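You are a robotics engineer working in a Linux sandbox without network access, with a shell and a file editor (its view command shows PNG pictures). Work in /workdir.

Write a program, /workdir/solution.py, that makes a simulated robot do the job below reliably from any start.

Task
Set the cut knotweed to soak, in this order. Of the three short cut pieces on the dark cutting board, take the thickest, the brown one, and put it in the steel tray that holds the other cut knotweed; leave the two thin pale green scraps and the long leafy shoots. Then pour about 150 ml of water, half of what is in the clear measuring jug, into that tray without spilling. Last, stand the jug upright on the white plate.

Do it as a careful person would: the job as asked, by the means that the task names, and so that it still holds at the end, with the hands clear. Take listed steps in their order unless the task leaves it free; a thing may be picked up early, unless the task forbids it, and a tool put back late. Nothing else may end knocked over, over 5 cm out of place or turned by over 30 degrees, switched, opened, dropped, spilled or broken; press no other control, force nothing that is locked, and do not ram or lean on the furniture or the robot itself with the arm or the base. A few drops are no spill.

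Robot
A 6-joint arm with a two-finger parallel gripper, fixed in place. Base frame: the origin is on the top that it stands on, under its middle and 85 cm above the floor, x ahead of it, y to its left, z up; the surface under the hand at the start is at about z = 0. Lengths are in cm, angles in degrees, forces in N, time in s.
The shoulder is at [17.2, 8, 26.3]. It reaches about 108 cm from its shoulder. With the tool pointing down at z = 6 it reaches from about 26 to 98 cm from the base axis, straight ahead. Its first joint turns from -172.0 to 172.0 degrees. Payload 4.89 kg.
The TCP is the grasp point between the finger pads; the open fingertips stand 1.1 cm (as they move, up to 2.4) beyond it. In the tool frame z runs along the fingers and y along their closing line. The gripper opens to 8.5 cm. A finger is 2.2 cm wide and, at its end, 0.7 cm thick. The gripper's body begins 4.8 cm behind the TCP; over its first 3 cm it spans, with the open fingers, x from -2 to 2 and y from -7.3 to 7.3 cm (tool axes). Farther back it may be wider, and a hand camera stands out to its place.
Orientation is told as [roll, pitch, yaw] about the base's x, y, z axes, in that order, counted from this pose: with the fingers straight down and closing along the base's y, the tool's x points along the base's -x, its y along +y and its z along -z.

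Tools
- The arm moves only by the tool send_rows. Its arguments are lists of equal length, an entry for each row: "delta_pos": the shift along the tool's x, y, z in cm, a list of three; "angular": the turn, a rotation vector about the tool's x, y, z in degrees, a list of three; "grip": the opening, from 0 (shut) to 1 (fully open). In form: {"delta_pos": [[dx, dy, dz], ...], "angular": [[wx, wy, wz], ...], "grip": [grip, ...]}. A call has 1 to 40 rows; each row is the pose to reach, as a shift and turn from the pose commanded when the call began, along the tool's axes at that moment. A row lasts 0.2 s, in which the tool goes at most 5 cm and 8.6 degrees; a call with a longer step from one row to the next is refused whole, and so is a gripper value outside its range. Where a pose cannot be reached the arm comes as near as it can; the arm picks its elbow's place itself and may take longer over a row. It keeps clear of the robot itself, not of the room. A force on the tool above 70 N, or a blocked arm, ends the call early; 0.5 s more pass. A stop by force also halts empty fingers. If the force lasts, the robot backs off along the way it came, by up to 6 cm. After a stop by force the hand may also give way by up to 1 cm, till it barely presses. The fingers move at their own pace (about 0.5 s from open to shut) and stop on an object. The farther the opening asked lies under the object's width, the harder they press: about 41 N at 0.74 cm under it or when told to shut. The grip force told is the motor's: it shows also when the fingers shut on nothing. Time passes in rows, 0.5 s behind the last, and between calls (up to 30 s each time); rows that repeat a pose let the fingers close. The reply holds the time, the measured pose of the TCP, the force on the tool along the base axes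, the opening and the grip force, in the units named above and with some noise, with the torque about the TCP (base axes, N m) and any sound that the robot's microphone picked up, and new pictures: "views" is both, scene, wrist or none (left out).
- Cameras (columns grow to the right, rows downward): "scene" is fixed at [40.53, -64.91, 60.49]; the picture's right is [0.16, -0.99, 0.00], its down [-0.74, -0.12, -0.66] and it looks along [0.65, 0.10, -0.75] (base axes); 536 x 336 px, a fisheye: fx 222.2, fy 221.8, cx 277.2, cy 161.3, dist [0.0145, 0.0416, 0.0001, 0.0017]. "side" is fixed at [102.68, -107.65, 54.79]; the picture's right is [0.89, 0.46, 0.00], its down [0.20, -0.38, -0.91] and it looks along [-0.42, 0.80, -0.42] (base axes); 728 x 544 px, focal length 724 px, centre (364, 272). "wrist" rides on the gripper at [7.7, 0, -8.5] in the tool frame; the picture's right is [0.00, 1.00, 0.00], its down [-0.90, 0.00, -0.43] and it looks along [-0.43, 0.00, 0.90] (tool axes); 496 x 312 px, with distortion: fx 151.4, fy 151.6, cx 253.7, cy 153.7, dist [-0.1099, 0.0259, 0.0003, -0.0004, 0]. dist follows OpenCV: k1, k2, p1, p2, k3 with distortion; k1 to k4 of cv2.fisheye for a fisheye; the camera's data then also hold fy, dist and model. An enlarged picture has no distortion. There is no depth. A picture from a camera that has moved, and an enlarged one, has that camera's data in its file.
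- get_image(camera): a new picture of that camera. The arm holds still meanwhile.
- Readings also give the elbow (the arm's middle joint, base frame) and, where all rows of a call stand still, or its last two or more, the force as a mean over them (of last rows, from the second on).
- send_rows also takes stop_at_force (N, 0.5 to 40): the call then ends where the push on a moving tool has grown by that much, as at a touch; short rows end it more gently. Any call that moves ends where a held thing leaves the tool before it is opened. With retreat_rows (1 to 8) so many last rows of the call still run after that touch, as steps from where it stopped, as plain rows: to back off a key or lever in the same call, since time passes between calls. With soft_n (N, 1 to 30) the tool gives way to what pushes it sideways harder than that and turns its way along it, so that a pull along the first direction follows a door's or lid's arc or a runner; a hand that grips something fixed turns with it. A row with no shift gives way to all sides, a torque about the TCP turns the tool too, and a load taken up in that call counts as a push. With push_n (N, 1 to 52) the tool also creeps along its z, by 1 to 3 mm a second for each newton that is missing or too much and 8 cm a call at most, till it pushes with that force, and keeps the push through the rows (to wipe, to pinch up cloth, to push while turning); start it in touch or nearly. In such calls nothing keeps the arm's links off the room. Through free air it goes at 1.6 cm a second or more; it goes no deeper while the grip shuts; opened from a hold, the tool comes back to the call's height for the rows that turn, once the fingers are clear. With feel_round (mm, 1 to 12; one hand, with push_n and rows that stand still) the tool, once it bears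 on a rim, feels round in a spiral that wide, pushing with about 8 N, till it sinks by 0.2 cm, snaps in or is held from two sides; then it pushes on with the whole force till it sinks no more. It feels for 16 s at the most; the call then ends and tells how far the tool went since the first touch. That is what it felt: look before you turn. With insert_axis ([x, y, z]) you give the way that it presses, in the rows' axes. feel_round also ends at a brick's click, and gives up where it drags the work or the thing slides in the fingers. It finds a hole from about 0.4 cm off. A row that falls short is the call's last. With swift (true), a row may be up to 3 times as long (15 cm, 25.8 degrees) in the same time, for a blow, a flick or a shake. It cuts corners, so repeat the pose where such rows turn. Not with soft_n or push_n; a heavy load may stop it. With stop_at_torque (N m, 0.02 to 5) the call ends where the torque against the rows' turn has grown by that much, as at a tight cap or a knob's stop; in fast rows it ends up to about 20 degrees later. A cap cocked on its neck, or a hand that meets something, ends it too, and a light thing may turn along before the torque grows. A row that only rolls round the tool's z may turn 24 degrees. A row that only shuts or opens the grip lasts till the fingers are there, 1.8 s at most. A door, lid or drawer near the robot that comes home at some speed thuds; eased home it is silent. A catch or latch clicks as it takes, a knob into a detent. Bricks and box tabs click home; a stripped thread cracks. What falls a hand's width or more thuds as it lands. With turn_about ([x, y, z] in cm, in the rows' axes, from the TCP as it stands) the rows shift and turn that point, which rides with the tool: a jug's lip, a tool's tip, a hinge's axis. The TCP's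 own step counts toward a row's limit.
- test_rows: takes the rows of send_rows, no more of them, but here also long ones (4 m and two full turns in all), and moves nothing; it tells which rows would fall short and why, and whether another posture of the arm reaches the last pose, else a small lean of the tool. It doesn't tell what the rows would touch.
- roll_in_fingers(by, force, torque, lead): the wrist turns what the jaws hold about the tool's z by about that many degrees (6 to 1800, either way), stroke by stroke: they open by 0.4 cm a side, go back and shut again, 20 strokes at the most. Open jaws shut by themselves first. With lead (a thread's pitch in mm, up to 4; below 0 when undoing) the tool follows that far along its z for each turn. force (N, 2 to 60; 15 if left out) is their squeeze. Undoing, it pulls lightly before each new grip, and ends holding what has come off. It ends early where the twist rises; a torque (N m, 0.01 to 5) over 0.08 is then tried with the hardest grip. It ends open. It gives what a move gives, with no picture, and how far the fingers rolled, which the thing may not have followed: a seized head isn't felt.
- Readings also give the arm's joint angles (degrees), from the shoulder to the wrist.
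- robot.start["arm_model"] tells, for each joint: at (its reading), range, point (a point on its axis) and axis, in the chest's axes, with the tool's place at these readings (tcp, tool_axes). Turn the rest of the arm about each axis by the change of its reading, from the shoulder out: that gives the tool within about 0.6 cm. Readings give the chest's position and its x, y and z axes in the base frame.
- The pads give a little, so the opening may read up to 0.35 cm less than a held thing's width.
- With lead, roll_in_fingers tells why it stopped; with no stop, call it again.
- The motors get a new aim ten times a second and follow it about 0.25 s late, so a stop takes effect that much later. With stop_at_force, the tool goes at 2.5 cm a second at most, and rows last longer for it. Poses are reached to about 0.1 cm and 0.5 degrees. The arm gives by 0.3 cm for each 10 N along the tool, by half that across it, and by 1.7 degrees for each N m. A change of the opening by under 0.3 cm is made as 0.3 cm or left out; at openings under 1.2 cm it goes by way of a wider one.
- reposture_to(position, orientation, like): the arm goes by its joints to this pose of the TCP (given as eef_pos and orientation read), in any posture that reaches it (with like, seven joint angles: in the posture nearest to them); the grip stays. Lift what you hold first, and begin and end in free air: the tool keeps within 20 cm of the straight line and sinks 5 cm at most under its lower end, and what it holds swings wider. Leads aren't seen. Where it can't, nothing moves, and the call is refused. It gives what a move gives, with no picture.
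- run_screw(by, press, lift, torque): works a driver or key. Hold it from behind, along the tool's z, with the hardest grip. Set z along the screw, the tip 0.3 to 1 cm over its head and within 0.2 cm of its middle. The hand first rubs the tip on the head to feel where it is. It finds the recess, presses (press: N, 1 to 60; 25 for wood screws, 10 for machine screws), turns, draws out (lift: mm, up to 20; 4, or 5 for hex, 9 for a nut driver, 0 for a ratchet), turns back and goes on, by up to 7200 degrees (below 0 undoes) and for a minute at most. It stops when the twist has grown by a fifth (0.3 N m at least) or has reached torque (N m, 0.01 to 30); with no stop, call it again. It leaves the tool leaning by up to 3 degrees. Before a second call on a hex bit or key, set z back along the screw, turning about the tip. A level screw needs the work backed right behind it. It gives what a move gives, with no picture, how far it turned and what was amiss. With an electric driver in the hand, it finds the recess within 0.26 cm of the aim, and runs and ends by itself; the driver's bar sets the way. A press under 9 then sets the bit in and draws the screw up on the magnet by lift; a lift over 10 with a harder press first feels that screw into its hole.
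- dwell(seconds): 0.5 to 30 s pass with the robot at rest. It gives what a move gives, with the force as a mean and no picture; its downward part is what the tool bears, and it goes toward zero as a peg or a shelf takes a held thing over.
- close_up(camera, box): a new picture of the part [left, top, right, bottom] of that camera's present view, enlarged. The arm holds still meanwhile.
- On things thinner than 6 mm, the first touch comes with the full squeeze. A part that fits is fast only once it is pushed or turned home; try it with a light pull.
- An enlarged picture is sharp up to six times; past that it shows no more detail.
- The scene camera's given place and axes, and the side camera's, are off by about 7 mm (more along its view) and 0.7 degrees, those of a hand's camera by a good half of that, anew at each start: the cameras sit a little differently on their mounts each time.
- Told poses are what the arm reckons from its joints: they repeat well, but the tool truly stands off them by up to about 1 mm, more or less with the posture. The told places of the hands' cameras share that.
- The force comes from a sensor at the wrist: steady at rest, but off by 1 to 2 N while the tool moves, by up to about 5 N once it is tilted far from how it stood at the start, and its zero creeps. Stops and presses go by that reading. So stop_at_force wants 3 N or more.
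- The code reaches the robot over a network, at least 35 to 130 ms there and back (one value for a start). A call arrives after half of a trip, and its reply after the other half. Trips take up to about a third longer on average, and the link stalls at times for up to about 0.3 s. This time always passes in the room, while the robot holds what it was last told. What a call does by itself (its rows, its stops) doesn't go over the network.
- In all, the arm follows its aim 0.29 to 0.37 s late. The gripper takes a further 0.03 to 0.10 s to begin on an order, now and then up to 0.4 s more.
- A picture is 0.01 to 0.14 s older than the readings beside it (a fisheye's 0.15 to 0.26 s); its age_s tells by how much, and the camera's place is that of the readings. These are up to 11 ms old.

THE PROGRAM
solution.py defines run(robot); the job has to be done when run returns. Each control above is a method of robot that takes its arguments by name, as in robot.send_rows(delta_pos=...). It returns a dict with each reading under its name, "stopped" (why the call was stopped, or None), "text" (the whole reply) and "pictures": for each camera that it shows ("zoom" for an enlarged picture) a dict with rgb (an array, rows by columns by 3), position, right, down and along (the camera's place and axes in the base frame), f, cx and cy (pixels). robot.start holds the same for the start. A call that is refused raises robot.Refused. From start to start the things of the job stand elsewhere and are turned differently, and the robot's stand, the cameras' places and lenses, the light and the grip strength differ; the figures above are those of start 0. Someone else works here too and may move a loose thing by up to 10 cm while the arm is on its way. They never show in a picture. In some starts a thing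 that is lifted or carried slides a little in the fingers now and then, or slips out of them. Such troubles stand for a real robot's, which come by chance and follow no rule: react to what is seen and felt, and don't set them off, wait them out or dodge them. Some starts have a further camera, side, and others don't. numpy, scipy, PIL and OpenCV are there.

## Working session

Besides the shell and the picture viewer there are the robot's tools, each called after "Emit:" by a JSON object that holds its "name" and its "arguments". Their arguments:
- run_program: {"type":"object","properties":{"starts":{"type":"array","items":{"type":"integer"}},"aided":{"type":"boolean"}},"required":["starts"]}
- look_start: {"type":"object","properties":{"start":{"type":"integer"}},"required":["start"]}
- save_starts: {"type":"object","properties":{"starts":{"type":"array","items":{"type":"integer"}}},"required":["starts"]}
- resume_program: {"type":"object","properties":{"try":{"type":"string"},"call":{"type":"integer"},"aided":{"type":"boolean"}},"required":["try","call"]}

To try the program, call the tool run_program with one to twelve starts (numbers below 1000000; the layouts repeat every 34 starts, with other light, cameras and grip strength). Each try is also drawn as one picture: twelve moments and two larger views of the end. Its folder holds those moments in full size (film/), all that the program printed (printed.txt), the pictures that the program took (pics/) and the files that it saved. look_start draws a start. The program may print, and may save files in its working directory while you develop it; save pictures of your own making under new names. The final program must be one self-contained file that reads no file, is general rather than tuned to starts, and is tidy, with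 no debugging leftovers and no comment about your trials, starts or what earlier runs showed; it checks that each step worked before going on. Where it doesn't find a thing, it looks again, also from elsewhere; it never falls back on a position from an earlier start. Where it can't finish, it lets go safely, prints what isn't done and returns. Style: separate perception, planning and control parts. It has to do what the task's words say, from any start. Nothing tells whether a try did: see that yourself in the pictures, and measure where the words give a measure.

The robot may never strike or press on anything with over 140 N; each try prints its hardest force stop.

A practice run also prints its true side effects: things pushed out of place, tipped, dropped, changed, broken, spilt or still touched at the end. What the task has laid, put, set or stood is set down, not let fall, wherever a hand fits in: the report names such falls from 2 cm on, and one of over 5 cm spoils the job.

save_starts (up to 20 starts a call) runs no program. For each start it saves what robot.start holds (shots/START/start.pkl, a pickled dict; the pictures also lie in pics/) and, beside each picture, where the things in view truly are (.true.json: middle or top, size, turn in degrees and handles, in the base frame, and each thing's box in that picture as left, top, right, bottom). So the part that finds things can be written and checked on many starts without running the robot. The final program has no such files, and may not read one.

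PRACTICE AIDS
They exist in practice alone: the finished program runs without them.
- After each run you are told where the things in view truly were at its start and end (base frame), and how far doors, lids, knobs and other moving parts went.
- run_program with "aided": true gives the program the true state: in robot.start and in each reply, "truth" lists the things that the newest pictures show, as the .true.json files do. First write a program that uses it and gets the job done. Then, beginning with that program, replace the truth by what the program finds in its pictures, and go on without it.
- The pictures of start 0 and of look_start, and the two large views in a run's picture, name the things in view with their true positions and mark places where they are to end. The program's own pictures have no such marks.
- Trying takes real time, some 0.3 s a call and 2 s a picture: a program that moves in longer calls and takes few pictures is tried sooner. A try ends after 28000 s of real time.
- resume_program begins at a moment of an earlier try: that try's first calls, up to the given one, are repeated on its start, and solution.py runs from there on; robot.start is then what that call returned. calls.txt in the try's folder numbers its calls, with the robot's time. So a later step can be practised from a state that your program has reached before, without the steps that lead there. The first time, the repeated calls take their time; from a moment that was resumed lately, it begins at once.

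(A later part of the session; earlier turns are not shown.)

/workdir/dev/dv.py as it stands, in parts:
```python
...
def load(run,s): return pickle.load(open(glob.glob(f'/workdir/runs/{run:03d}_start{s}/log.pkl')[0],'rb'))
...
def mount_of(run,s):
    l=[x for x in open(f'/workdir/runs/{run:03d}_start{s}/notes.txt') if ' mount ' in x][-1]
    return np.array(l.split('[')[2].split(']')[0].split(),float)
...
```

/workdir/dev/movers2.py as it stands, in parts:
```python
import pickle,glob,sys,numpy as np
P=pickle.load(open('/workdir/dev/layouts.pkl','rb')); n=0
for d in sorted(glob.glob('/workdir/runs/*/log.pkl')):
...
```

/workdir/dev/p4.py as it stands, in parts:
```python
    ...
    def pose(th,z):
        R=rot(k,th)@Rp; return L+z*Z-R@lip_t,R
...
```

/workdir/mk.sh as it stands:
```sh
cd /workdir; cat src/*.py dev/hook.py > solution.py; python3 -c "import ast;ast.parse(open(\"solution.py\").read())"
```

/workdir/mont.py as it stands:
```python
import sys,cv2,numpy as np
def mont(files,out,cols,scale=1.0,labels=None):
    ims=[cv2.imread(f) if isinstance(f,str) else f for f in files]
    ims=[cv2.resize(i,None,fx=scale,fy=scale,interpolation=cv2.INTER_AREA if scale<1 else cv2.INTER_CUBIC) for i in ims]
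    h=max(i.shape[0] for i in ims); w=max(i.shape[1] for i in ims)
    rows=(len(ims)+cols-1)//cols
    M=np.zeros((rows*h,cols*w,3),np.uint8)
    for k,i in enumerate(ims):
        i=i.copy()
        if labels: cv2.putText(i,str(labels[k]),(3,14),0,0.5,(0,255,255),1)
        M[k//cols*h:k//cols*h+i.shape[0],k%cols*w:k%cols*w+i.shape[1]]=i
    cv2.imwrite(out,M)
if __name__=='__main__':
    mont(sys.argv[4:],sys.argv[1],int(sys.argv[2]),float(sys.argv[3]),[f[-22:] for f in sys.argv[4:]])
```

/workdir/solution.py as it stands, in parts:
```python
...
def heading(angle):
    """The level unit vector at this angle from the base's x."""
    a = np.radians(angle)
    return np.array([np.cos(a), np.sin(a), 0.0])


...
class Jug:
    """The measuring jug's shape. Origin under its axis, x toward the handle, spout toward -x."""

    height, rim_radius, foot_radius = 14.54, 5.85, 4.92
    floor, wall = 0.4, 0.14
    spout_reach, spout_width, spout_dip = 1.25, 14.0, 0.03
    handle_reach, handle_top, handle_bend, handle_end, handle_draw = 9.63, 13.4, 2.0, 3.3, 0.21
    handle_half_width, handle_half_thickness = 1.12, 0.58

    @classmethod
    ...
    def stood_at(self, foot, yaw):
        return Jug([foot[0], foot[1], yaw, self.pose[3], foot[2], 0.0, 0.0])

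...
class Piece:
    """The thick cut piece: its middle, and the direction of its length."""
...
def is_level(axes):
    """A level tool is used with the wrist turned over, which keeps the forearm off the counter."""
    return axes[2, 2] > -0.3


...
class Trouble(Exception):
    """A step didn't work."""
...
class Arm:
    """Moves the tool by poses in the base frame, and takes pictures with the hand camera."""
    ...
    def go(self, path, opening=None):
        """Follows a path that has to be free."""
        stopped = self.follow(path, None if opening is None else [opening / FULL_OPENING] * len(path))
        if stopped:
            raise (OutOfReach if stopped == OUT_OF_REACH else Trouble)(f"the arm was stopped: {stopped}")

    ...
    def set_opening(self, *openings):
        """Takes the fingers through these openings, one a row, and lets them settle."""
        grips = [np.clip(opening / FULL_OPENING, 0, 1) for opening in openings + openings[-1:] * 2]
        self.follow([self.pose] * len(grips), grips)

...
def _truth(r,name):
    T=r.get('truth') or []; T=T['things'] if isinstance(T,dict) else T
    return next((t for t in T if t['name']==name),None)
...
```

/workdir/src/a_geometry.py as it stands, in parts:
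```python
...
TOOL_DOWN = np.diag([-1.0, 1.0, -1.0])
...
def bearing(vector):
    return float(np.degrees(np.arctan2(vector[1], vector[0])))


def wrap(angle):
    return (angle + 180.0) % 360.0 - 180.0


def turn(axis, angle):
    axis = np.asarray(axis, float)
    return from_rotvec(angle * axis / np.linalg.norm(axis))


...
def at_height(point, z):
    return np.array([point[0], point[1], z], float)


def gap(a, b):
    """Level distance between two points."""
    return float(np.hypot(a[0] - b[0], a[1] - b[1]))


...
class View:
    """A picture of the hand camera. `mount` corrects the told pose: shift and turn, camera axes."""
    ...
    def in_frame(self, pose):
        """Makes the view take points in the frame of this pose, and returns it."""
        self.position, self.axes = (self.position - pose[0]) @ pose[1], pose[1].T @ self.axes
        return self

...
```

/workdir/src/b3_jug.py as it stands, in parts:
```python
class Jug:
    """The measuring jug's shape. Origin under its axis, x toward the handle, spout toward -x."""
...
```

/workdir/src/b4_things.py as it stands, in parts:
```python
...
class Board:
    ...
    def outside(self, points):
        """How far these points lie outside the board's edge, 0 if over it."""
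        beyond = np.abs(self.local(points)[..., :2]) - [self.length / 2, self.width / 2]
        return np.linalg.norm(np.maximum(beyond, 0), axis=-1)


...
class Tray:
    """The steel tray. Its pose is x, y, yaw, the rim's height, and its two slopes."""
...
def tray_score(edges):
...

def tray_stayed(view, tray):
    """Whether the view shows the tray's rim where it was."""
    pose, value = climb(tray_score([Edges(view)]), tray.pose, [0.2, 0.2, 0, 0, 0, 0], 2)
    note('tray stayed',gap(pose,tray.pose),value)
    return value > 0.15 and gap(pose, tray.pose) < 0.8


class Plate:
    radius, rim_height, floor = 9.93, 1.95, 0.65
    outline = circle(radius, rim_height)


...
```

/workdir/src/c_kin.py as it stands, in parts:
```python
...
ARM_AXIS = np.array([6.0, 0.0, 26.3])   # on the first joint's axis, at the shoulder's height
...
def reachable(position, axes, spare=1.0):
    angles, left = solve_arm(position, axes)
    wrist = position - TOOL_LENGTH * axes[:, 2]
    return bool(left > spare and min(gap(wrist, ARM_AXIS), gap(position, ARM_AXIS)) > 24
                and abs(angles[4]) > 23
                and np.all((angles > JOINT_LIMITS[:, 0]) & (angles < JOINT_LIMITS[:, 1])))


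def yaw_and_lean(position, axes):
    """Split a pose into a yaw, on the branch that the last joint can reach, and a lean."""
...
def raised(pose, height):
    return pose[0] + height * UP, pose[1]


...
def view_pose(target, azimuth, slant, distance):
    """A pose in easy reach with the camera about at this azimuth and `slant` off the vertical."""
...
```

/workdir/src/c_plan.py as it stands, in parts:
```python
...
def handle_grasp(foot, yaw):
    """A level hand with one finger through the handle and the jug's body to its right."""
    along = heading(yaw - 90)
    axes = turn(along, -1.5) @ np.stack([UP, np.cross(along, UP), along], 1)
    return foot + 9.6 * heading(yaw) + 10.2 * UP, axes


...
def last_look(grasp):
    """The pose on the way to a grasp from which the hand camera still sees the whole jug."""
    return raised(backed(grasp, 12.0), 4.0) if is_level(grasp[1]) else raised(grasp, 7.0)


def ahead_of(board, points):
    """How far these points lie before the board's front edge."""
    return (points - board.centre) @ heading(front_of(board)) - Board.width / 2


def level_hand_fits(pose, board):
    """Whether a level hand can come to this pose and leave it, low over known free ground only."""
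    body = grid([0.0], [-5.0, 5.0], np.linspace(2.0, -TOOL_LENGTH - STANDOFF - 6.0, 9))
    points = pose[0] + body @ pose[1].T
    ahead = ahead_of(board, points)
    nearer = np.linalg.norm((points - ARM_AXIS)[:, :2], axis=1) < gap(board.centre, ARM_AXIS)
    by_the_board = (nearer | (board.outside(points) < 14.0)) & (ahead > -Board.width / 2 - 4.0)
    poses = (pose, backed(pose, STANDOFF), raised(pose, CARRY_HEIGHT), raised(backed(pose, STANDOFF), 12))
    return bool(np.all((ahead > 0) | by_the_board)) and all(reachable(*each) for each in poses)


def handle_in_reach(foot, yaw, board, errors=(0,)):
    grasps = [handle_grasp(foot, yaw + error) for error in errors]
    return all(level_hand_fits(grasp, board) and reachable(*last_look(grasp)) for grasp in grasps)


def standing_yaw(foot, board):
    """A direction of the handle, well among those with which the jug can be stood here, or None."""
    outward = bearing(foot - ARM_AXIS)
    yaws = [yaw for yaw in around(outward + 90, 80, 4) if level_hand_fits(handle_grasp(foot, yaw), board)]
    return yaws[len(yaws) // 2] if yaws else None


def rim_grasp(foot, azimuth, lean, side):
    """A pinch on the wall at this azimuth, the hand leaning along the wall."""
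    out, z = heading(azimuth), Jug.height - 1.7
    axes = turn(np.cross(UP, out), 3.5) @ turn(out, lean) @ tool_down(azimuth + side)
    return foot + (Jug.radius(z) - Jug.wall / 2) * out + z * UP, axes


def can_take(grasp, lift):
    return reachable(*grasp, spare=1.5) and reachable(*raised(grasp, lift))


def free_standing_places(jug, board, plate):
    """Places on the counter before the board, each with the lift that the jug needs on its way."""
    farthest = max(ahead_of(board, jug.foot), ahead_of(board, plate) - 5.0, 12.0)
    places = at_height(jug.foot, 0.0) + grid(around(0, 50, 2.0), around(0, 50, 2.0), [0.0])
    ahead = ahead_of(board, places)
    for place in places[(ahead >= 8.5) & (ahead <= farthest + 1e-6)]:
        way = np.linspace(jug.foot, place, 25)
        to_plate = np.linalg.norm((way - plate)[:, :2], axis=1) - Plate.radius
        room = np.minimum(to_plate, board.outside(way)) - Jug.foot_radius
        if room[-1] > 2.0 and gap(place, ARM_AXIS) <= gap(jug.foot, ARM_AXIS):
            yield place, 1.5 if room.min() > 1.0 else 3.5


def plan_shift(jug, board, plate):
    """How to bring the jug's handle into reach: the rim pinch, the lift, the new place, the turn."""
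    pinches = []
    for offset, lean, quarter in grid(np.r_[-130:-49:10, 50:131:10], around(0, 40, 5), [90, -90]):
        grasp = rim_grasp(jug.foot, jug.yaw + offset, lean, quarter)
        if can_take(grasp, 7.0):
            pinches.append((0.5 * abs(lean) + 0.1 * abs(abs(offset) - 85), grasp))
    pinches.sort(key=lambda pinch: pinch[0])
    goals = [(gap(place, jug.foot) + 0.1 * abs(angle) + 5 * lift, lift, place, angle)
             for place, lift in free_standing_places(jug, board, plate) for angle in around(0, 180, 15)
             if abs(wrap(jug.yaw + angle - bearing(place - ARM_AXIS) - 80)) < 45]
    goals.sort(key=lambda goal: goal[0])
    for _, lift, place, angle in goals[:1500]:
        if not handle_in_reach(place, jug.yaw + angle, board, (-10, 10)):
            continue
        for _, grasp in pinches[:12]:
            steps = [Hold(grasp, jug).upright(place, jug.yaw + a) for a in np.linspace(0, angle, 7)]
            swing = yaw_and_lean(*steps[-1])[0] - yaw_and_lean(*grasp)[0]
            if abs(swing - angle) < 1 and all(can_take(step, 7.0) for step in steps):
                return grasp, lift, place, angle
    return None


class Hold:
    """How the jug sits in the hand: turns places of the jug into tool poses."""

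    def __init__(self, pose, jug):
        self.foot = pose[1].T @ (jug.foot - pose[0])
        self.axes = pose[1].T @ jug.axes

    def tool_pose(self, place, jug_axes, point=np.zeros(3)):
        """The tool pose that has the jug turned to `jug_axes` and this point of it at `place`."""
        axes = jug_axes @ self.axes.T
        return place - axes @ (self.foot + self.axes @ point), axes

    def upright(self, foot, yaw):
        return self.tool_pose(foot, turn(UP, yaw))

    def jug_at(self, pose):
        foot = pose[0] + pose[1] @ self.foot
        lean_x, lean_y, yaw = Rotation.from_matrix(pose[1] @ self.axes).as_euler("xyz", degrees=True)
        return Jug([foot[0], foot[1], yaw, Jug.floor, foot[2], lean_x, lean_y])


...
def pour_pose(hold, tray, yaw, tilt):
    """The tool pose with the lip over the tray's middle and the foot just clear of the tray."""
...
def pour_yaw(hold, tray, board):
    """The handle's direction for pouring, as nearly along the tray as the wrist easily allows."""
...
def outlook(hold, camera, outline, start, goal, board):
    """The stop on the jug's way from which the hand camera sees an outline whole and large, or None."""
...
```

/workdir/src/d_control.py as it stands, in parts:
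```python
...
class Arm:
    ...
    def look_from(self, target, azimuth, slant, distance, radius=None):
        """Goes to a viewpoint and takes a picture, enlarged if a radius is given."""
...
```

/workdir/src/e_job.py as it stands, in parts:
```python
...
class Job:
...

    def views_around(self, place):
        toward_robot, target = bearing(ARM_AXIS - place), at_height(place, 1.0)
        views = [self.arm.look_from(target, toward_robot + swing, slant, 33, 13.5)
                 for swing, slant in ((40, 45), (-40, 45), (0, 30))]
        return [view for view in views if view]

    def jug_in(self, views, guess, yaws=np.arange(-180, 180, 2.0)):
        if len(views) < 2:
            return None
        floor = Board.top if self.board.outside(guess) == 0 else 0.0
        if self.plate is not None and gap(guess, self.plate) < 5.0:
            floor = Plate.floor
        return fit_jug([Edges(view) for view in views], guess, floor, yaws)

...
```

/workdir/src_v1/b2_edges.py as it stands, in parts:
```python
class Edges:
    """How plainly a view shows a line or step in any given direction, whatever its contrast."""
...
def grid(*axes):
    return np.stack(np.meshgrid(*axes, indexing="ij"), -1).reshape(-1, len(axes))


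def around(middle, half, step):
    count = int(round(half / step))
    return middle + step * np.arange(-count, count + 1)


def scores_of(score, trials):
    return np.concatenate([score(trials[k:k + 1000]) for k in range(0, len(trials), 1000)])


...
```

```bash
cd /workdir && for s in 49 55 36 51 54 50; do echo "== $s $(grep -E 'stayed|STOP|reach' runs/020_start$s/notes.txt | awk '{printf "%s:%s ", $3, $NF}')"; grep -E 'plate|tipped' runs/020_start$s/notes.txt | tail -3 | cut -c1-100; tail -1 runs/020_start$s/notes.txt; done; sed -i "s/ims.append(show(v,Plate.outline+p0,1)); continue/continue/" dev/q4.py; python3 dev/q4.py 20 49 55 36 51 54 50
```

```text
== 49 tray:0.41 jug:0.26 jug:0.25 tray:0.44 
[76 162]    tipped [ 0.23 -0.14 -0.22] tilt 68 vs 68.04 yaw 5.78 open 0.96
[79 176] plate [ 31.73 -35.32   0.  ] 1.05
[92 209] plate [ 31.98 -35.37   0.  ] 1.02
[92 209] jug [ 31.99 -35.49   9.04   2.39   0.65] 0.43 0.37 148.64
== 55 tray:0.38 jug:0.40 jug:0.24 tray:0.44 
[76 177]    tipped [ 0.14  0.12 -0.13] tilt 68 vs 67.79 yaw -0.39 open 0.97
[79 189] plate [ 33.88 -31.92   0.  ] 1.08
[95 235] plate [ 34.03 -31.77   0.  ] 0.90
[95 235] jug [ 34.21 -31.93  11.47   2.5    0.65] 0.39 0.32 157.11
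== 36 tray:0.40 jug:0.32 jug:0.23 tray:0.47 
[79 184]    tipped [ 0.16 -0.19 -0.1 ] tilt 68 vs 67.78 yaw -0.31 open 0.96
[82 196] plate [ 60.53 -59.87   0.  ] 1.10
[97 232] plate [ 60.58 -59.87   0.  ] 0.96
[97 232] jug [ 60.7  -59.95  37.93   2.44   0.65] 0.44 0.00 152.49
== 51 tray:0.37 jug:0.40 jug:0.19 tray:0.42 
[76 169]    tipped [ 0.21 -0.16 -0.2 ] tilt 69 vs 68.50 yaw 7.13 open 0.96
[79 181] plate [ 32.55 -33.09   0.  ] 1.09
[95 225] plate [ 32.65 -33.19   0.  ] 0.89
[95 225] jug [ 32.78 -33.26   8.1    2.33   0.65] 0.37 0.30 144.04
== 54 tray:0.40 jug:0.26 jug:0.19 tray:0.47 
[76 172]    tipped [ 0.06 -0.18 -0.24] tilt 68 vs 67.59 yaw 6.40 open 0.92
[79 185] plate [ 43.15 -47.68   0.  ] 1.07
[94 222] plate [ 43.25 -47.63   0.  ] 0.96
[94 222] jug [ 43.33 -47.95  26.41   2.53   0.65] 0.42 0.00 159.42
== 50 tray:0.41 jug:0.30 jug:0.26 tray:0.43 
[76 166]    tipped [ 0.15 -0.52 -0.08] tilt 69 vs 68.29 yaw 8.70 open 0.96
[79 178] plate [ 33.35 -27.64   0.  ] 1.09
[93 218] plate [ 33.4  -27.74   0.  ] 0.92
[93 218] jug [ 33.13 -27.75  14.6    2.47   0.65] 0.38 0.30 154.80
49 val 0.44 seen 1.00 false [0.28 0.28 0.28] grid best [ 0.  -0.5] 0.42 far 0.32
55 val 0.44 seen 1.00 false [0.31 0.31 0.34] grid best [-0.5  0. ] 0.43 far 0.34
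36 val 0.47 seen 1.00 false [0.27 0.29 0.29] grid best [-0.5  0. ] 0.46 far 0.33
51 val 0.42 seen 1.00 false [0.32 0.32 0.32] grid best [-0.5  0. ] 0.42 far 0.36
54 val 0.47 seen 1.00 false [0.31 0.31 0.31] grid best [-0.5  0. ] 0.47 far 0.34
50 val 0.43 seen 0.99 false [0.23 0.24 0.26] grid best [0. 0.] 0.41 far 0.33
```

View /workdir/v/a.png

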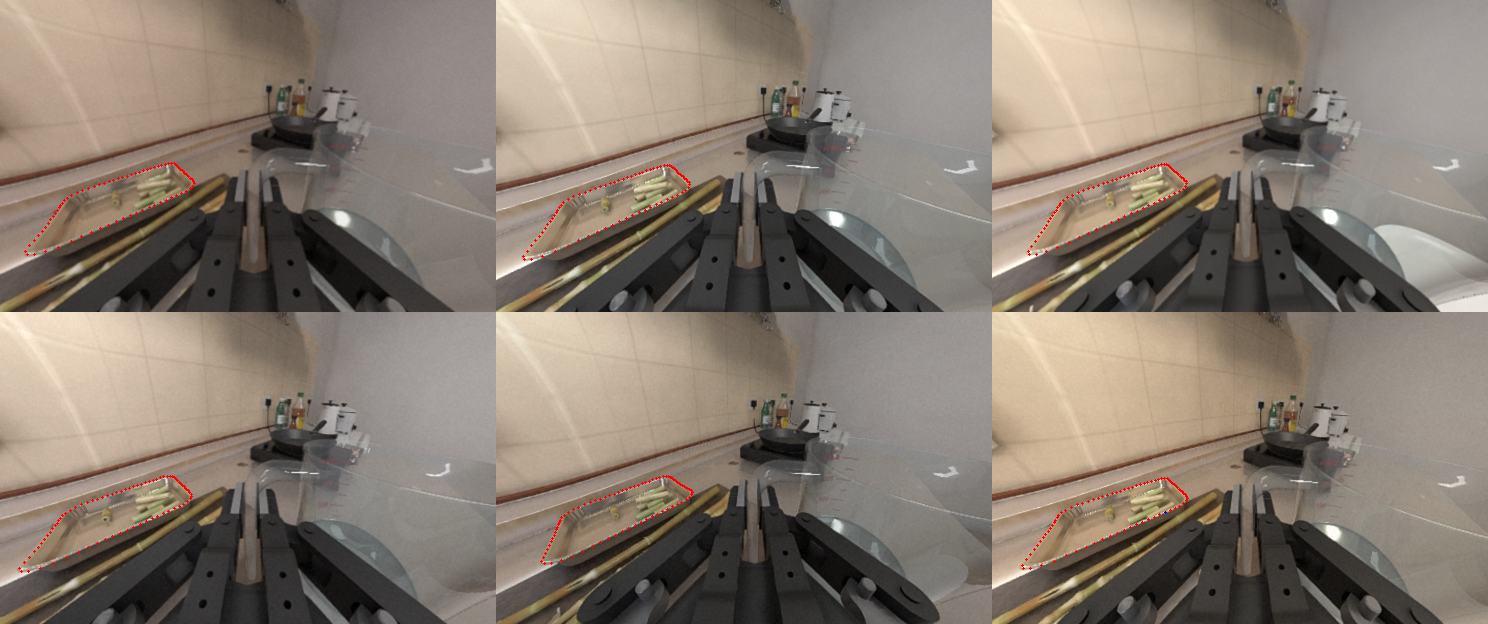

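```bash
cd /workdir && python3 - <<'E'
p='src/b4_things.py'; s=open(p).read()
old=s[s.index("def tray_stayed"):s.index("class Plate")]
new='''def tray_stayed(view, tray):
    """Whether the view shows the tray's rim where it was, and no better anywhere near."""
    trials = tray.pose + grid(around(0, 10.4, 0.4), around(0, 10.4, 0.4), *[[0.0]] * 4)
    values = scores_of(tray_score([Edges(view)]), trials)
    note('tray stayed',gap(trials[np.argmax(values)],tray.pose),values.max())
    return values.max() > 0.2 and gap(trials[np.argmax(values)], tray.pose) < 1.5


'''
s=s.replace(old,new); open(p,'w').write(s)
p='src/e_job.py'; s=open(p).read()
old=s[s.index("    def views_around"):s.index("    def jug_in")]
new='''    def views_around(self, place):
        toward_robot, target, views = bearing(ARM_AXIS - place), at_height(place, 1.0), []
        for swing, slant in ((40, 45), (-40, 45), (0, 30), (-100, 40)):
            view = len(views) < 3 and self.arm.look_from(target, toward_robot + swing, slant, 33, 13.5)
            if view:
                views.append(view)
        return views

'''
s=s.replace(old,new); open(p,'w').write(s)
E
cat > dev/q5.py <<'E'
exec(open('/workdir/dev/dv.py').read())
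def note(*a): pass
import re
for d in sorted(glob.glob('runs/01[23]_*')+glob.glob('runs/020_*')):
    run,s=int(d[5:8]),int(d.split('start')[1])
    try: L=load(run,s); m=mount_of(run,s)
    except Exception: continue
    for l in open(d+'/notes.txt'):
        a=re.match(r'\[(\d+) \d+\] tray \[(.*?)\]',l)
        if a: p0=np.array(a[2].split(),float)
        a=re.match(r'\[(\d+) \d+\] tray stayed',l)
        if a:
            e=next(e for e in L if e['name']==a[1]); v=View(e['pic'],m,e['last']['opening'])
            G=p0+grid(around(0,10.4,.4),around(0,10.4,.4),*[[0.]]*4); g=scores_of(tray_score([Edges(v)]),G); far=np.hypot(*(G[:,:2]-p0[:2]).T)>1.5
            print(s,'%.2f/%.2f'%(g[~far].max(),g[far].max()),end='; '); break
E
python3 dev/q5.py; echo
cat > dev/mc.py <<'E'
exec(open('/workdir/dev/dv.py').read())
def note(*a): pass
from multiprocessing import Pool
S=pickle.load(open('shots/0/start.pkl','rb')); cam=View(S['pictures']['wrist'],None,1.0).in_frame((np.array(S['eef_pos']),TOOL_DOWN))
def xy(u,v): return np.array([u+v,v-u,0])/2**.5
def one(k):
    r=np.random.default_rng(k)
    while 1:
        b=xy(r.uniform(44,62),35.5); plate=xy(r.uniform(41,87),r.uniform(-4,6)); uj,vj=r.uniform(72,108),r.uniform(-7,25); j=xy(uj,vj)
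        board=Board([b[0],b[1],-50.6]); ub=(b[0]-b[1])/2**.5
        if gap(j,plate)>20 and board.outside(j)>8 and not(uj>ub+31 and vj>13) and gap(j,ARM_AXIS)<104 and board.outside(plate)>10.5: break
    jug=Jug([j[0],j[1],r.uniform(-180,180),4.3,0,0,0]); tray=Tray([b[0]+14.6,b[1]+11.2,-52.5,4,-8,0])
    tag=(k,b[:2].round(),plate[:2].round(),j[:2].round(),round(jug.yaw),round(gap(j,ARM_AXIS)))
    nv=[sum(view_pose(at_height(p,1),bearing(ARM_AXIS-p)+sw,sl,33) is not None for sw,sl in((40,45),(-40,45),(0,30),(-100,40))) for p in (j,plate)]
    if min(nv)<2: return 'views',tag,nv
    lift=0
    if not handle_in_reach(jug.foot,jug.yaw,board):
        pl=plan_shift(jug,board,plate)
        if pl is None: return 'shift',tag
        g,lift,place,angle=pl; jug=Jug([place[0],place[1],jug.yaw+angle,4.3,0,0,0])
    h=Hold(handle_grasp(jug.foot,jug.yaw),jug); py=pour_yaw(h,tray,board)
    if py is None: return 'pour',tag
    ps=(h.jug_at(pour_pose(h,tray,py,0)).foot,py)
    if outlook(h,cam,tray.outline,(at_height(jug.foot,8),jug.yaw),ps,board) is None: return 'o1',tag
    y=standing_yaw(at_height(plate,.65),board)
    if y is None: return 'stand',tag
    if outlook(h,cam,Plate.outline+plate,ps,(at_height(plate,8),y),board) is None: return 'o2',tag
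    return 'ok%.1f'%lift,tag
R=Pool(8).map(one,range(400))
import collections; print(collections.Counter(r[0] for r in R))
for r in [r for r in R if not r[0].startswith('ok')][:20]: print(r)
E
nproc; OMP_NUM_THREADS=1 timeout 550 python3 dev/mc.py
```

```text
46 0.35/0.22; 47 0.38/0.21; 48 0.37/0.24; 49 0.39/0.20; 50 0.37/0.24; 51 0.37/0.21; 52 0.41/0.22; 53 0.39/0.21; 48 0.37/0.24; 49 0.40/0.22; 51 0.40/0.21; 54 0.37/0.23; 55 0.31/0.21; 36 0.40/0.24; 49 0.41/0.22; 50 0.41/0.24; 51 0.37/0.21; 54 0.40/0.23; 55 0.38/0.21; 
2
Counter({'ok1.5': 330, 'ok0.0': 38, 'ok3.5': 27, 'shift': 5})
('shift', (108, array([57., -7.]), array([ 48., -41.]), array([ 71., -53.]), 12, 84))
('shift', (230, array([56., -6.]), array([ 49., -42.]), array([ 80., -72.]), 153, 104))
('shift', (326, array([57., -7.]), array([ 49., -43.]), array([ 80., -70.]), 63, 101))
('shift', (346, array([ 61., -11.]), array([ 54., -46.]), array([ 77., -65.]), 5, 96))
('shift', (347, array([ 60., -10.]), array([ 51., -46.]), array([ 71., -40.]), 124, 77))
```

```bash
cd /workdir && cat > dev/q6.py <<'E'
exec(open('/workdir/dev/dv.py').read())
def note(*a): pass
for b,pl,j,yaw in (([57,-7],[48,-41],[71,-53],12),([56,-6],[49,-42],[80,-72],153),([57,-7],[49,-43],[80,-70],63),([61,-11],[54,-46],[77,-65],5),([60,-10],[51,-46],[71,-40],124)):
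    board=Board([*b,-50.6]); plate=np.array([*pl,0.]); jug=Jug([*j,yaw,4.3,0,0,0])
    places=list(free_standing_places(jug,board,plate))
    ok=[(p[:2],a) for l,p in [(l,p) for p,l in places][::3] for a in range(-90,90,10) if handle_in_reach(p,a,board,(-10,10))]
    npin=sum(can_take(rim_grasp(jug.foot,jug.yaw+o,le,q),7.0) for o,le,q in grid(np.r_[-130:-49:10, 50:131:10], around(0, 40, 5), [90, -90]))
    print(len(places),'pinches',npin,'ok',len(ok),ok[:3],'ahead jug %.0f plate %.0f'%(ahead_of(board,jug.foot),ahead_of(board,plate)), plan_shift(jug,board,plate) is not None)
E
python3 dev/q6.py
```

```text
34 pinches 400 ok 0 [] ahead jug 5 plate 15 False
31 pinches 45 ok 0 [] ahead jug 10 plate 15 False
33 pinches 32 ok 0 [] ahead jug 9 plate 16 False
32 pinches 176 ok 1 [(array([ 45., -27.]), 30)] ahead jug 8 plate 14 False
35 pinches 449 ok 0 [] ahead jug -3 plate 16 False
```

```bash
cd /workdir && cat > dev/q6.py <<'E'
exec(open('/workdir/dev/dv.py').read())
def note(*a): pass
for b,pl,j,yaw in (([57,-7],[48,-41],[71,-53],12),([56,-6],[49,-42],[80,-72],153),([60,-10],[51,-46],[71,-40],124)):
    board=Board([*b,-50.6]); plate=np.array([*pl,0.]); jug=Jug([*j,yaw,4.3,0,0,0])
    places=list(free_standing_places(jug,board,plate))
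    for p,l in places[::4]:
        print(p[:2],l,round(ahead_of(board,p)),[a for a in range(-90,120,10) if level_hand_fits(handle_grasp(p,a),board)],[a for a in range(-90,120,10) if reachable(*last_look(handle_grasp(p,a)))])
    print()
E
python3 dev/q6.py | cut -c1-200
```

```text
[21. -3.] 3.5 12 [] []
[25. -5.] 3.5 10 [] []
[ 29. -13.] 3.5 12 [] []
[ 31. -13.] 3.5 10 [] []
[ 33. -13.] 3.5 9 [30] []
[ 37. -21.] 3.5 11 [20, 30] [30]
[ 39. -21.] 3.5 9 [20, 30] [30]
[ 63. -51.] 1.5 10 [60, 70, 80] [0, 10, 20, 30, 40, 50, 60, 70, 80]
[ 67. -57.] 1.5 11 [] [0, 10, 20, 30, 40, 50, 60, 70, 80]

[ 38. -24.] 3.5 12 [20, 30] [20, 30]
[ 40. -22.] 3.5 9 [20, 30] [30]
[ 64. -52.] 1.5 10 [70, 80] [0, 10, 20, 30, 40, 50, 60, 70, 80]
[ 68. -60.] 1.5 12 [] [0, 10, 20, 30, 40, 50, 60, 70, 80]
[ 70. -60.] 1.5 10 [] [0, 10, 20, 30, 40, 50, 60, 70, 80]
[ 74. -68.] 1.5 12 [] [10, 20, 30, 40, 50, 60, 70, 80]
[ 76. -68.] 1.5 10 [] [10, 20, 30, 40, 50, 60, 70, 80]
[ 78. -68.] 1.5 9 [] [10, 20, 30, 40, 50, 60, 70, 80]

[21. -2.] 3.5 12 [] []
[23. -2.] 3.5 10 [] []
[27. -8.] 3.5 11 [] []
[29. -8.] 3.5 9 [] []
[ 33. -16.] 3.5 11 [30] []
[ 35. -16.] 3.5 10 [30] []
[ 39. -24.] 3.5 12 [20, 30] [20, 30]
[ 41. -24.] 3.5 10 [20, 30] [20, 30]
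[ 43. -24.] 3.5 9 [20, 30, 40] [20, 30]
```

```bash
cd /workdir && python3 - <<'E'
p='src/c_plan.py'; s=open(p).read()
s=s.replace("ahead_of(board, plate) - 5.0, 12.0)\n    places","ahead_of(board, plate), 12.0)\n    places")
s=s.replace("gap(place, ARM_AXIS) <= gap(jug.foot, ARM_AXIS):","gap(place, ARM_AXIS) <= max(gap(jug.foot, ARM_AXIS), 82.0):")
old=s[s.index("def plan_shift"):s.index("class Hold")]
new='''def rim_pinches(jug):
    """The pinches on the jug's rim that the arm reaches, the most upright first."""
    choices = grid(np.r_[-130:-49:10, 50:131:10], around(0, 40, 5), [90, -90]).tolist()
    choices.sort(key=lambda choice: 5 * abs(choice[1]) + abs(abs(choice[0]) - 85))
    grasps = [rim_grasp(jug.foot, jug.yaw + offset, lean, side) for offset, lean, side in choices]
    return [grasp for grasp in grasps if can_take(grasp)]


def plan_shift(jug, board, plate):
    """How to bring the jug's handle into reach: the rim pinch, the lift, the new place, the turn."""
    pinches = rim_pinches(jug)[:12]
    goals = [(gap(place, jug.foot) + 0.1 * abs(angle) + 8 * lift, lift, place, angle)
             for place, lift in free_standing_places(jug, board, plate) for angle in around(0, 180, 10)
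             if abs(wrap(jug.yaw + angle - bearing(place - ARM_AXIS) - 80)) < 45]
    goals.sort(key=lambda goal: goal[0])
    for leeway in (10, 3):
        for _, lift, place, angle in goals[:2500]:
            if not all(handle_in_reach(place, jug.yaw + angle + error, board) for error in (-leeway, leeway)):
                continue
            for grasp in pinches:
                steps = [Hold(grasp, jug).upright(place, jug.yaw + a) for a in np.linspace(0, angle, 7)]
                swing = yaw_and_lean(*steps[-1])[0] - yaw_and_lean(*grasp)[0]
                if abs(swing - angle) < 1 and all(can_take(step) for step in steps):
                    return grasp, lift, place, angle
    return None


'''
s=s.replace(old,new)
s=s.replace('''def can_take(grasp, lift):
    return reachable(*grasp, spare=1.5) and reachable(*raised(grasp, lift))''','''def can_take(grasp):
    return reachable(*grasp, spare=1.5) and reachable(*last_look(grasp))''')
s=s.replace('''def handle_in_reach(foot, yaw, board, errors=(0,)):
    grasps = [handle_grasp(foot, yaw + error) for error in errors]
    return all(level_hand_fits(grasp, board) and reachable(*last_look(grasp)) for grasp in grasps)
''','''def can_take(grasp):
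    return reachable(*grasp, spare=1.5) and reachable(*last_look(grasp))


def handle_in_reach(foot, yaw, board):
    grasp = handle_grasp(foot, yaw)
    return level_hand_fits(grasp, board) and can_take(grasp)
''')
s=s.replace('''def can_take(grasp):
    return reachable(*grasp, spare=1.5) and reachable(*last_look(grasp))


def free_standing''','''def free_standing''')
s=s.replace("    return bool(np.all((ahead > 0) | by_the_board)) and all(reachable(*each) for each in poses)","    return bool(np.all((ahead > 0) | by_the_board)) and all(reachable(*each) for each in poses)")
open(p,'w').write(s)
E
sed -i 's/Pool(8)/Pool(2)/; s/range(400)/range(int(sys.argv[1]),int(sys.argv[2]))/' dev/mc.py; OMP_NUM_THREADS=1 timeout 570 python3 dev/mc.py 0 400
```

```text
Counter({'ok1.5': 339, 'ok0.0': 38, 'ok3.5': 23})
```

```bash
cd /workdir && python3 dev/plan_all.py > v/plan.txt; cut -d'|' -f1 v/plan.txt | tr '\n' ';'; grep -ci none v/plan.txt; awk '{print $NF}' v/plan.txt | sort -n | tail -2
```

```text
0 shift 1.5 d10 a-160 lean3 ;1 shift 1.5 d0 a70 lean4 ;2 shift 3.5 d35 a160 lean30 ;3 shift 1.5 d10 a140 lean4 ;4 shift 1.5 d0 a30 lean4 ;5 shift 1.5 d2 a-50 lean4 ;6 direct ;7 shift 1.5 d8 a-80 lean6 ;8 shift 1.5 d4 a-60 lean4 ;9 shift 1.5 d4 a50 lean25 ;10 shift 1.5 d16 a120 lean25 ;11 shift 1.5 d2 a110 lean4 ;12 shift 1.5 d2 a-30 lean4 ;13 shift 1.5 d0 a40 lean4 ;14 shift 1.5 d10 a-100 lean25 ;15 shift 1.5 d0 a20 lean4 ;16 shift 1.5 d4 a100 lean4 ;17 shift 1.5 d0 a-160 lean3 ;18 shift 1.5 d0 a20 lean4 ;19 shift 1.5 d0 a20 lean4 ;20 shift 1.5 d2 a70 lean20 ;21 shift 1.5 d16 a-150 lean4 ;22 shift 1.5 d17 a150 lean15 ;23 direct ;24 shift 1.5 d0 a-50 lean4 ;25 shift 1.5 d11 a120 lean6 ;26 shift 1.5 d9 a-160 lean3 ;27 shift 1.5 d9 a90 lean4 ;28 shift 1.5 d0 a50 lean4 ;29 shift 1.5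 d13 a-140 lean4 ;30 shift 1.5 d0 a100 lean4 ;31 shift 1.5 d0 a-60 lean4 ;32 direct ;33 shift 1.5 d6 a-130 lean3 ;0
1.4s
1.6s
```

```bash
cd /workdir && cat > dev/fake.py <<'E'

MODE=set(); USED=set()
def once(k):
    if k in MODE and k not in USED: USED.add(k); note('FAKE',k); return True
def wrapm(name,fn):
    old=getattr(Job,name); setattr(Job,name,lambda s,*a:fn(old,s,*a))
def f(old,s):
    p=old(s)
    if once('piece'): p=Piece(p.centre+[-3,-4,0],p.yaw+40)
    if once('tray0'): s.tray=Tray(s.tray.pose+[-5,5,0,0,0,0])
    return p
wrapm('locate_piece',f)
def f(old,s):
    j=old(s)
    if once('jug'): j=Jug(j.pose+[-4,3,0,0,0,0,0])
    return j
wrapm('locate_jug',f)
def f(old,s,grasp,widths,sure):
    if is_level(grasp[1]) and once('jug_late'):
        d=-2.8*heading(s.jug.yaw); s.jug=s.jug.stood_at(s.jug.foot+d,s.jug.yaw); return old(s,(grasp[0]+d,grasp[1]),widths,True)
    if not is_level(grasp[1]) and once('rim_late'):
        d=np.array([-2.,1.5,0]); s.jug=s.jug.stood_at(s.jug.foot+d,s.jug.yaw); return old(s,(grasp[0]+d,grasp[1]),widths,True)
    return old(s,grasp,widths,sure)
wrapm('grip_jug',f)
def f(old,s):
    if once('tray'): s.tray=Tray(s.tray.pose+[4,-5,0,0,0,0])
    old(s)
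    if once('plate'): s.plate=s.plate+[6,-6,0]
wrapm('pour_water',f)
_fp=find_plate
def find_plate(views,c,h):
    p=_fp(views,c,h)
    if h==24 and once('plate_late'): return p+[4,-3.5,0]
    if h==24 and once('plate_none'): return None
    return p
def f(old,s,yaw):
    k=s.to_keep
    if once('short'): s.to_keep+=60
    if once('abort'):
        s.arm.go([pour_pose(s.hold,s.tray,yaw,t) for t in np.linspace(0,52,24)[1:]]); raise Trouble('test')
    old(s,yaw); s.to_keep=k
wrapm('tip_jug',f)
_move=Arm.move
def mv(a,pose,*x,**k):
    job=JOB[0] if JOB else None
    if job and job.piece_home is not None and k.get('ease') and once('piece_slip'):
        _move(a,(a.pose[0]+0.25*(pose[0]-a.pose[0]),a.pose[1])); a.set_opening(2.6); a.set_opening(0.6)
    if job and job.hold is not None and not is_level(a.pose[1]) and a.pose[0][2]>14 and once('rim_slip'):
        a.set_opening(2.6); _move(a,raised(a.pose,5)); a.set_opening(0.0)
    return _move(a,pose,*x,**k)
Arm.move=mv
_run2=run
def run(robot):
    c=_truth(robot.start,'measuring jug')['centre']
    MODE.update(min(PLAN,key=lambda p:gap(p[0],c))[1].split()); _run2(robot)
E
cat > mkfake.py <<'E'
import sys,pickle,os
P=pickle.load(open('/workdir/dev/layouts.pkl','rb'))
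plan=[(P[int(a.split(':')[0])%34]['measuring jug']['centre'],a.split(':')[1].replace(',',' ')) for a in sys.argv[1:]]
os.system('sh /workdir/mk.sh'); open('/workdir/solution.py','a').write(open('/workdir/dev/fake.py').read()+'PLAN=%r\n'%plan)
E
python3 mkfake.py 38:piece,jug,tray,plate 39:tray0,jug_late,plate_late 41:piece_slip,rim_slip,short 42:abort 45:rim_late,plate_none
```

```text
(no output)
```

Emit:
{"name": "run_program", "arguments": {"starts": [38,39,41,42,45], "aided": true}}

```text
start 38: the program ran to its end; ended at 310 s after 138 calls; force stops 0; side effects: none; picture: runs/021_start38/film.png
truly, at the start (base frame, cm): knotweed piece middle [68.7, -35.5, 2.6], turned -4.0 degrees; steel tray middle [82.6, -6.6, 2.6], turned -52.0 degrees; measuring jug middle [65.4, -64.8, 7.3], turned -25.0 degrees; side plate middle [46.8, -48.7, 1.0], turned 68.0 degrees; leafy tip of the stout knotweed shoot middle [58.7, -4.5, 2.8], turned 134.0 degrees; leafy tip of the slender knotweed shoot middle [62.7, -8.2, 3.4], turned 159.0 degrees; sixth length of the stout knotweed shoot middle [62.0, -8.9, 2.6], turned 136.0 degrees; fifth length of the split knotweed shoot middle [65.1, -2.9, 2.4], turned 113.0 degrees; leafy tip of the split knotweed shoot middle [63.8, 1.6, 2.9], turned 112.0 degrees; sixth length of the slender knotweed shoot middle [65.8, -10.0, 2.6], turned 152.0 degrees; fifth length of the stout knotweed shoot middle [65.6, -12.2, 2.7], turned 140.0 degrees; fourth length of the split knotweed shoot middle [66.9, -5.9, 2.5], turned 123.0 degrees; fifth length of the slender knotweed shoot middle [67.5, -11.3, 2.5], turned 135.0 degrees; third length of the split knotweed shoot middle [70.5, -10.5, 2.6], turned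 131.0 degrees; fourth length of the slender knotweed shoot middle [69.6, -13.4, 2.5], turned 135.0 degrees; fourth length of the stout knotweed shoot middle [69.0, -15.3, 2.8], turned 133.0 degrees
truly, at the end (base frame, cm): knotweed piece middle [80.5, 0.1, 1.6], turned -14.0 degrees; steel tray middle [82.6, -6.5, 2.6], turned -52.0 degrees; measuring jug middle [48.2, -48.2, 7.9], turned 31.0 degrees; side plate middle [46.8, -48.7, 1.0], turned 68.0 degrees; thin knotweed offcut middle [65.3, -23.9, 2.3], turned 126.0 degrees; knotweed stub middle [69.5, -25.7, 2.3], turned 143.0 degrees
truly, parts that move: induction plate heat dial turns from 210 (shut) to 0 (open) degrees: 210 at the start, 210 to 210 on the way, 210 at the end
Done. About 147 ml are left in the jug.

start 39: the program ran to its end; ended at 391 s after 199 calls; force stops 0; side effects: none; picture: runs/021_start39/film.png
truly, at the start (base frame, cm): knotweed piece middle [53.7, -9.8, 2.6], turned 23.0 degrees; steel tray middle [79.0, -3.1, 2.6], turned -53.0 degrees; measuring jug middle [69.6, -59.5, 7.3], turned 119.0 degrees; side plate middle [44.9, -41.9, 1.0], turned 52.0 degrees
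truly, at the end (base frame, cm): knotweed piece middle [81.7, 1.1, 1.3], turned -45.0 degrees; steel tray middle [79.1, -3.0, 2.6], turned -52.0 degrees; measuring jug middle [48.9, -43.8, 8.4], turned 34.0 degrees; side plate middle [45.2, -41.9, 1.0], turned 49.0 degrees; third length of the split knotweed shoot middle [66.9, -7.0, 2.6], turned 131.0 degrees; fourth length of the split knotweed shoot middle [63.3, -2.4, 2.5], turned 123.0 degrees; knotweed piece middle [77.7, -7.7, 2.6], turned -47.0 degrees; fifth length of the split knotweed shoot middle [61.6, 0.6, 2.4], turned 113.0 degrees; knotweed piece middle [82.2, -6.6, 3.3], turned -78.0 degrees; fifth length of the slender knotweed shoot middle [63.9, -7.8, 2.5], turned 135.0 degrees; sixth length of the slender knotweed shoot middle [62.3, -6.5, 2.6], turned 152.0 degrees; fourth length of the slender knotweed shoot middle [66.0, -9.9, 2.5], turned 135.0 degrees; leafy tip of the slender knotweed shoot middle [59.1, -4.7, 3.4], turned 159.0 degrees; leafy tip of the split knotweed shoot middle [60.2, 5.1, 2.9], turned 112.0 degrees; fifth length of the stout knotweed shoot middle [62.1, -8.7, 2.7], turned 140.0 degrees; second length of the split knotweed shoot middle [72.6, -12.6, 2.7], turned 139.0 degrees
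truly, parts that move: induction plate heat dial turns from 210 (shut) to 0 (open) degrees: 210 at the start, 210 to 210 on the way, 210 at the end; kitchen scale tare button slides from 0 (shut) to 2 (open) mm: -0 at the start, -0 to -0 on the way, -0 at the end
Stopped: the jug or the plate was not found.
Not done: stand the jug on the plate.

start 41: the program ran to its end; ended at 401 s after 173 calls; force stops 0; side effects: none; picture: runs/021_start41/film.png
truly, at the start (base frame, cm): knotweed piece middle [53.1, -11.0, 2.6], turned 173.0 degrees; steel tray middle [75.5, 0.5, 2.6], turned -53.0 degrees; measuring jug middle [72.2, -68.2, 7.3], turned 145.0 degrees; side plate middle [32.2, -30.8, 1.0], turned 48.0 degrees; thin knotweed offcut middle [58.2, -16.9, 2.3], turned 126.0 degrees; knotweed stub middle [62.4, -18.6, 2.3], turned 143.0 degrees; second length of the stout knotweed shoot middle [68.5, -16.3, 2.8], turned 127.0 degrees; butt end of the stout knotweed shoot middle [73.8, -21.6, 2.8], turned 141.0 degrees; third length of the stout knotweed shoot middle [65.2, -12.1, 2.8], turned 130.0 degrees; second length of the slender knotweed shoot middle [69.7, -14.6, 2.7], turned 131.0 degrees; butt end of the slender knotweed shoot middle [75.1, -20.1, 2.8], turned 140.0 degrees; cutting board middle [60.9, -10.7, 1.0], turned -51.0 degrees; fourth length of the stout knotweed shoot middle [61.9, -8.3, 2.8], turned 133.0 degrees; third length of the slender knotweed shoot middle [65.6, -9.8, 2.6], turned 130.0 degrees; fifth length of the stout knotweed shoot middle [58.5, -5.1, 2.7], turned 140.0 degrees; fourth length of the slender knotweed shoot middle [62.5, -6.4, 2.5], turned 135.0 degrees
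truly, at the end (base frame, cm): knotweed piece middle [75.8, 5.7, 1.5], turned -163.0 degrees; steel tray middle [75.6, 0.5, 2.6], turned -52.0 degrees; measuring jug middle [33.7, -30.7, 7.9], turned 7.0 degrees; side plate middle [32.2, -30.8, 1.0], turned 49.0 degrees; thin knotweed offcut middle [58.2, -16.9, 2.3], turned 126.0 degrees; knotweed stub middle [62.4, -18.6, 2.3], turned 143.0 degrees; cutting board middle [60.9, -10.7, 1.0], turned -51.0 degrees; fifth length of the stout knotweed shoot middle [58.5, -5.1, 2.7], turned 140.0 degrees; fourth length of the stout knotweed shoot middle [61.9, -8.3, 2.8], turned 133.0 degrees; sixth length of the stout knotweed shoot middle [55.0, -1.9, 2.6], turned 136.0 degrees; leafy tip of the slender knotweed shoot middle [55.6, -1.2, 3.4], turned 159.0 degrees; third length of the stout knotweed shoot middle [65.3, -12.1, 2.8], turned 130.0 degrees; second length of the stout knotweed shoot middle [68.5, -16.3, 2.8], turned 127.0 degrees; fourth length of the slender knotweed shoot middle [62.5, -6.4, 2.5], turned 135.0 degrees; third length of the slender knotweed shoot middle [65.6, -9.8, 2.6], turned 130.0 degrees; leafy tip of the stout knotweed shoot middle [51.6, 2.5, 2.8], turned 134.0 degrees
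truly, parts that move: induction plate heat dial turns from 210 (shut) to 0 (open) degrees: 210 at the start, 210 to 210 on the way, 210 at the end; top larder cabinet drawer slides from 0 (shut) to 495 (open) mm: 0 at the start, 0 to 0 on the way, 0 at the end
Done. About 145 ml are left in the jug.

start 42: the program ran to its end; ended at 184 s after 82 calls; force stops 0; side effects: none; picture: runs/021_start42/film.png
truly, at the start (base frame, cm): knotweed piece middle [58.8, -23.8, 2.6], turned 101.0 degrees; steel tray middle [75.5, 0.5, 2.6], turned -53.0 degrees; measuring jug middle [70.5, -62.5, 7.3], turned 128.0 degrees; side plate middle [44.4, -46.2, 1.0], turned 126.0 degrees
truly, at the end (base frame, cm): knotweed piece middle [76.1, 5.3, 1.5], turned 38.0 degrees; steel tray middle [75.5, 0.5, 2.6], turned -53.0 degrees; measuring jug middle [67.2, -62.3, 7.3], turned 67.0 degrees; side plate middle [44.4, -46.2, 1.0], turned 126.0 degrees; butt end of the stout knotweed shoot middle [73.8, -21.6, 2.8], turned 141.0 degrees; butt end of the slender knotweed shoot middle [75.1, -20.1, 2.8], turned 140.0 degrees; knotweed stub middle [62.4, -18.6, 2.3], turned 143.0 degrees; induction plate heat dial middle [97.1, -68.3, 3.7], turned to 210.0 degrees (shut 210.0, open 0.0); thin knotweed offcut middle [58.2, -16.9, 2.3], turned 126.0 degrees; second length of the stout knotweed shoot middle [68.5, -16.3, 2.8], turned 127.0 degrees; second length of the slender knotweed shoot middle [69.7, -14.6, 2.7], turned 131.0 degrees; butt end of the split knotweed shoot middle [76.5, -15.4, 2.8], turned 140.0 degrees; induction plate middle [103.9, -50.2, 3.3], turned -45.0 degrees; frying pan middle [111.2, -54.6, 10.4], turned -45.0 degrees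; third length of the stout knotweed shoot middle [65.2, -12.1, 2.8], turned 130.0 degrees
truly, parts that move: induction plate heat dial turns from 210 (shut) to 0 (open) degrees: 210 at the start, 210 to 210 on the way, 210 at the end; top larder cabinet drawer slides from 0 (shut) to 495 (open) mm: 0 at the start, 0 to 0 on the way, 0 at the end
Stopped: test.
Not done: pour half of the water into the tray; stand the jug on the plate.

start 45: the program ran to its end; ended at 316 s after 144 calls; force stops 0; side effects: none; picture: runs/021_start45/film.png
truly, at the start (base frame, cm): knotweed piece middle [52.0, -14.0, 2.6], turned -32.0 degrees; steel tray middle [79.0, -3.0, 2.6], turned -52.0 degrees; measuring jug middle [73.5, -57.7, 7.3], turned -43.0 degrees; side plate middle [42.2, -46.0, 1.0], turned 158.0 degrees; leafy tip of the split knotweed shoot middle [60.2, 5.1, 2.9], turned 112.0 degrees; leafy tip of the stout knotweed shoot middle [55.1, -1.0, 2.8], turned 134.0 degrees; fifth length of the split knotweed shoot middle [61.6, 0.7, 2.4], turned 113.0 degrees; dish cloth middle [42.7, 25.1, 1.2], its own corners [[42.2, 34.9, 0.1], [50.4, 26.4, 2.3], [51.9, 20.9, 0.1], [40.4, 23.7, 1.2]], 50% lying open; leafy tip of the slender knotweed shoot middle [59.1, -4.7, 3.4], turned 159.0 degrees; fourth length of the split knotweed shoot middle [63.3, -2.4, 2.5], turned 123.0 degrees; sixth length of the stout knotweed shoot middle [58.5, -5.4, 2.6], turned 136.0 degrees; sixth length of the slender knotweed shoot middle [62.3, -6.5, 2.6], turned 152.0 degrees; fifth length of the stout knotweed shoot middle [62.1, -8.7, 2.7], turned 140.0 degrees; fifth length of the slender knotweed shoot middle [63.9, -7.7, 2.5], turned 135.0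 degrees; third length of the split knotweed shoot middle [67.0, -7.0, 2.6], turned 131.0 degrees; fourth length of the slender knotweed shoot middle [66.0, -9.9, 2.5], turned 135.0 degrees
truly, at the end (base frame, cm): knotweed piece middle [78.4, 2.5, 1.6], turned 26.0 degrees; steel tray middle [79.1, -3.0, 2.6], turned -52.0 degrees; measuring jug middle [43.5, -45.5, 7.9], turned 26.0 degrees; side plate middle [42.2, -46.0, 1.0], turned 158.0 degrees; thin knotweed offcut middle [61.8, -20.4, 2.3], turned 126.0 degrees; knotweed stub middle [65.9, -22.1, 2.3], turned 143.0 degrees
truly, parts that move: induction plate heat dial turns from 210 (shut) to 0 (open) degrees: 210 at the start, 210 to 210 on the way, 210 at the end
Done. About 149 ml are left in the jug.
```

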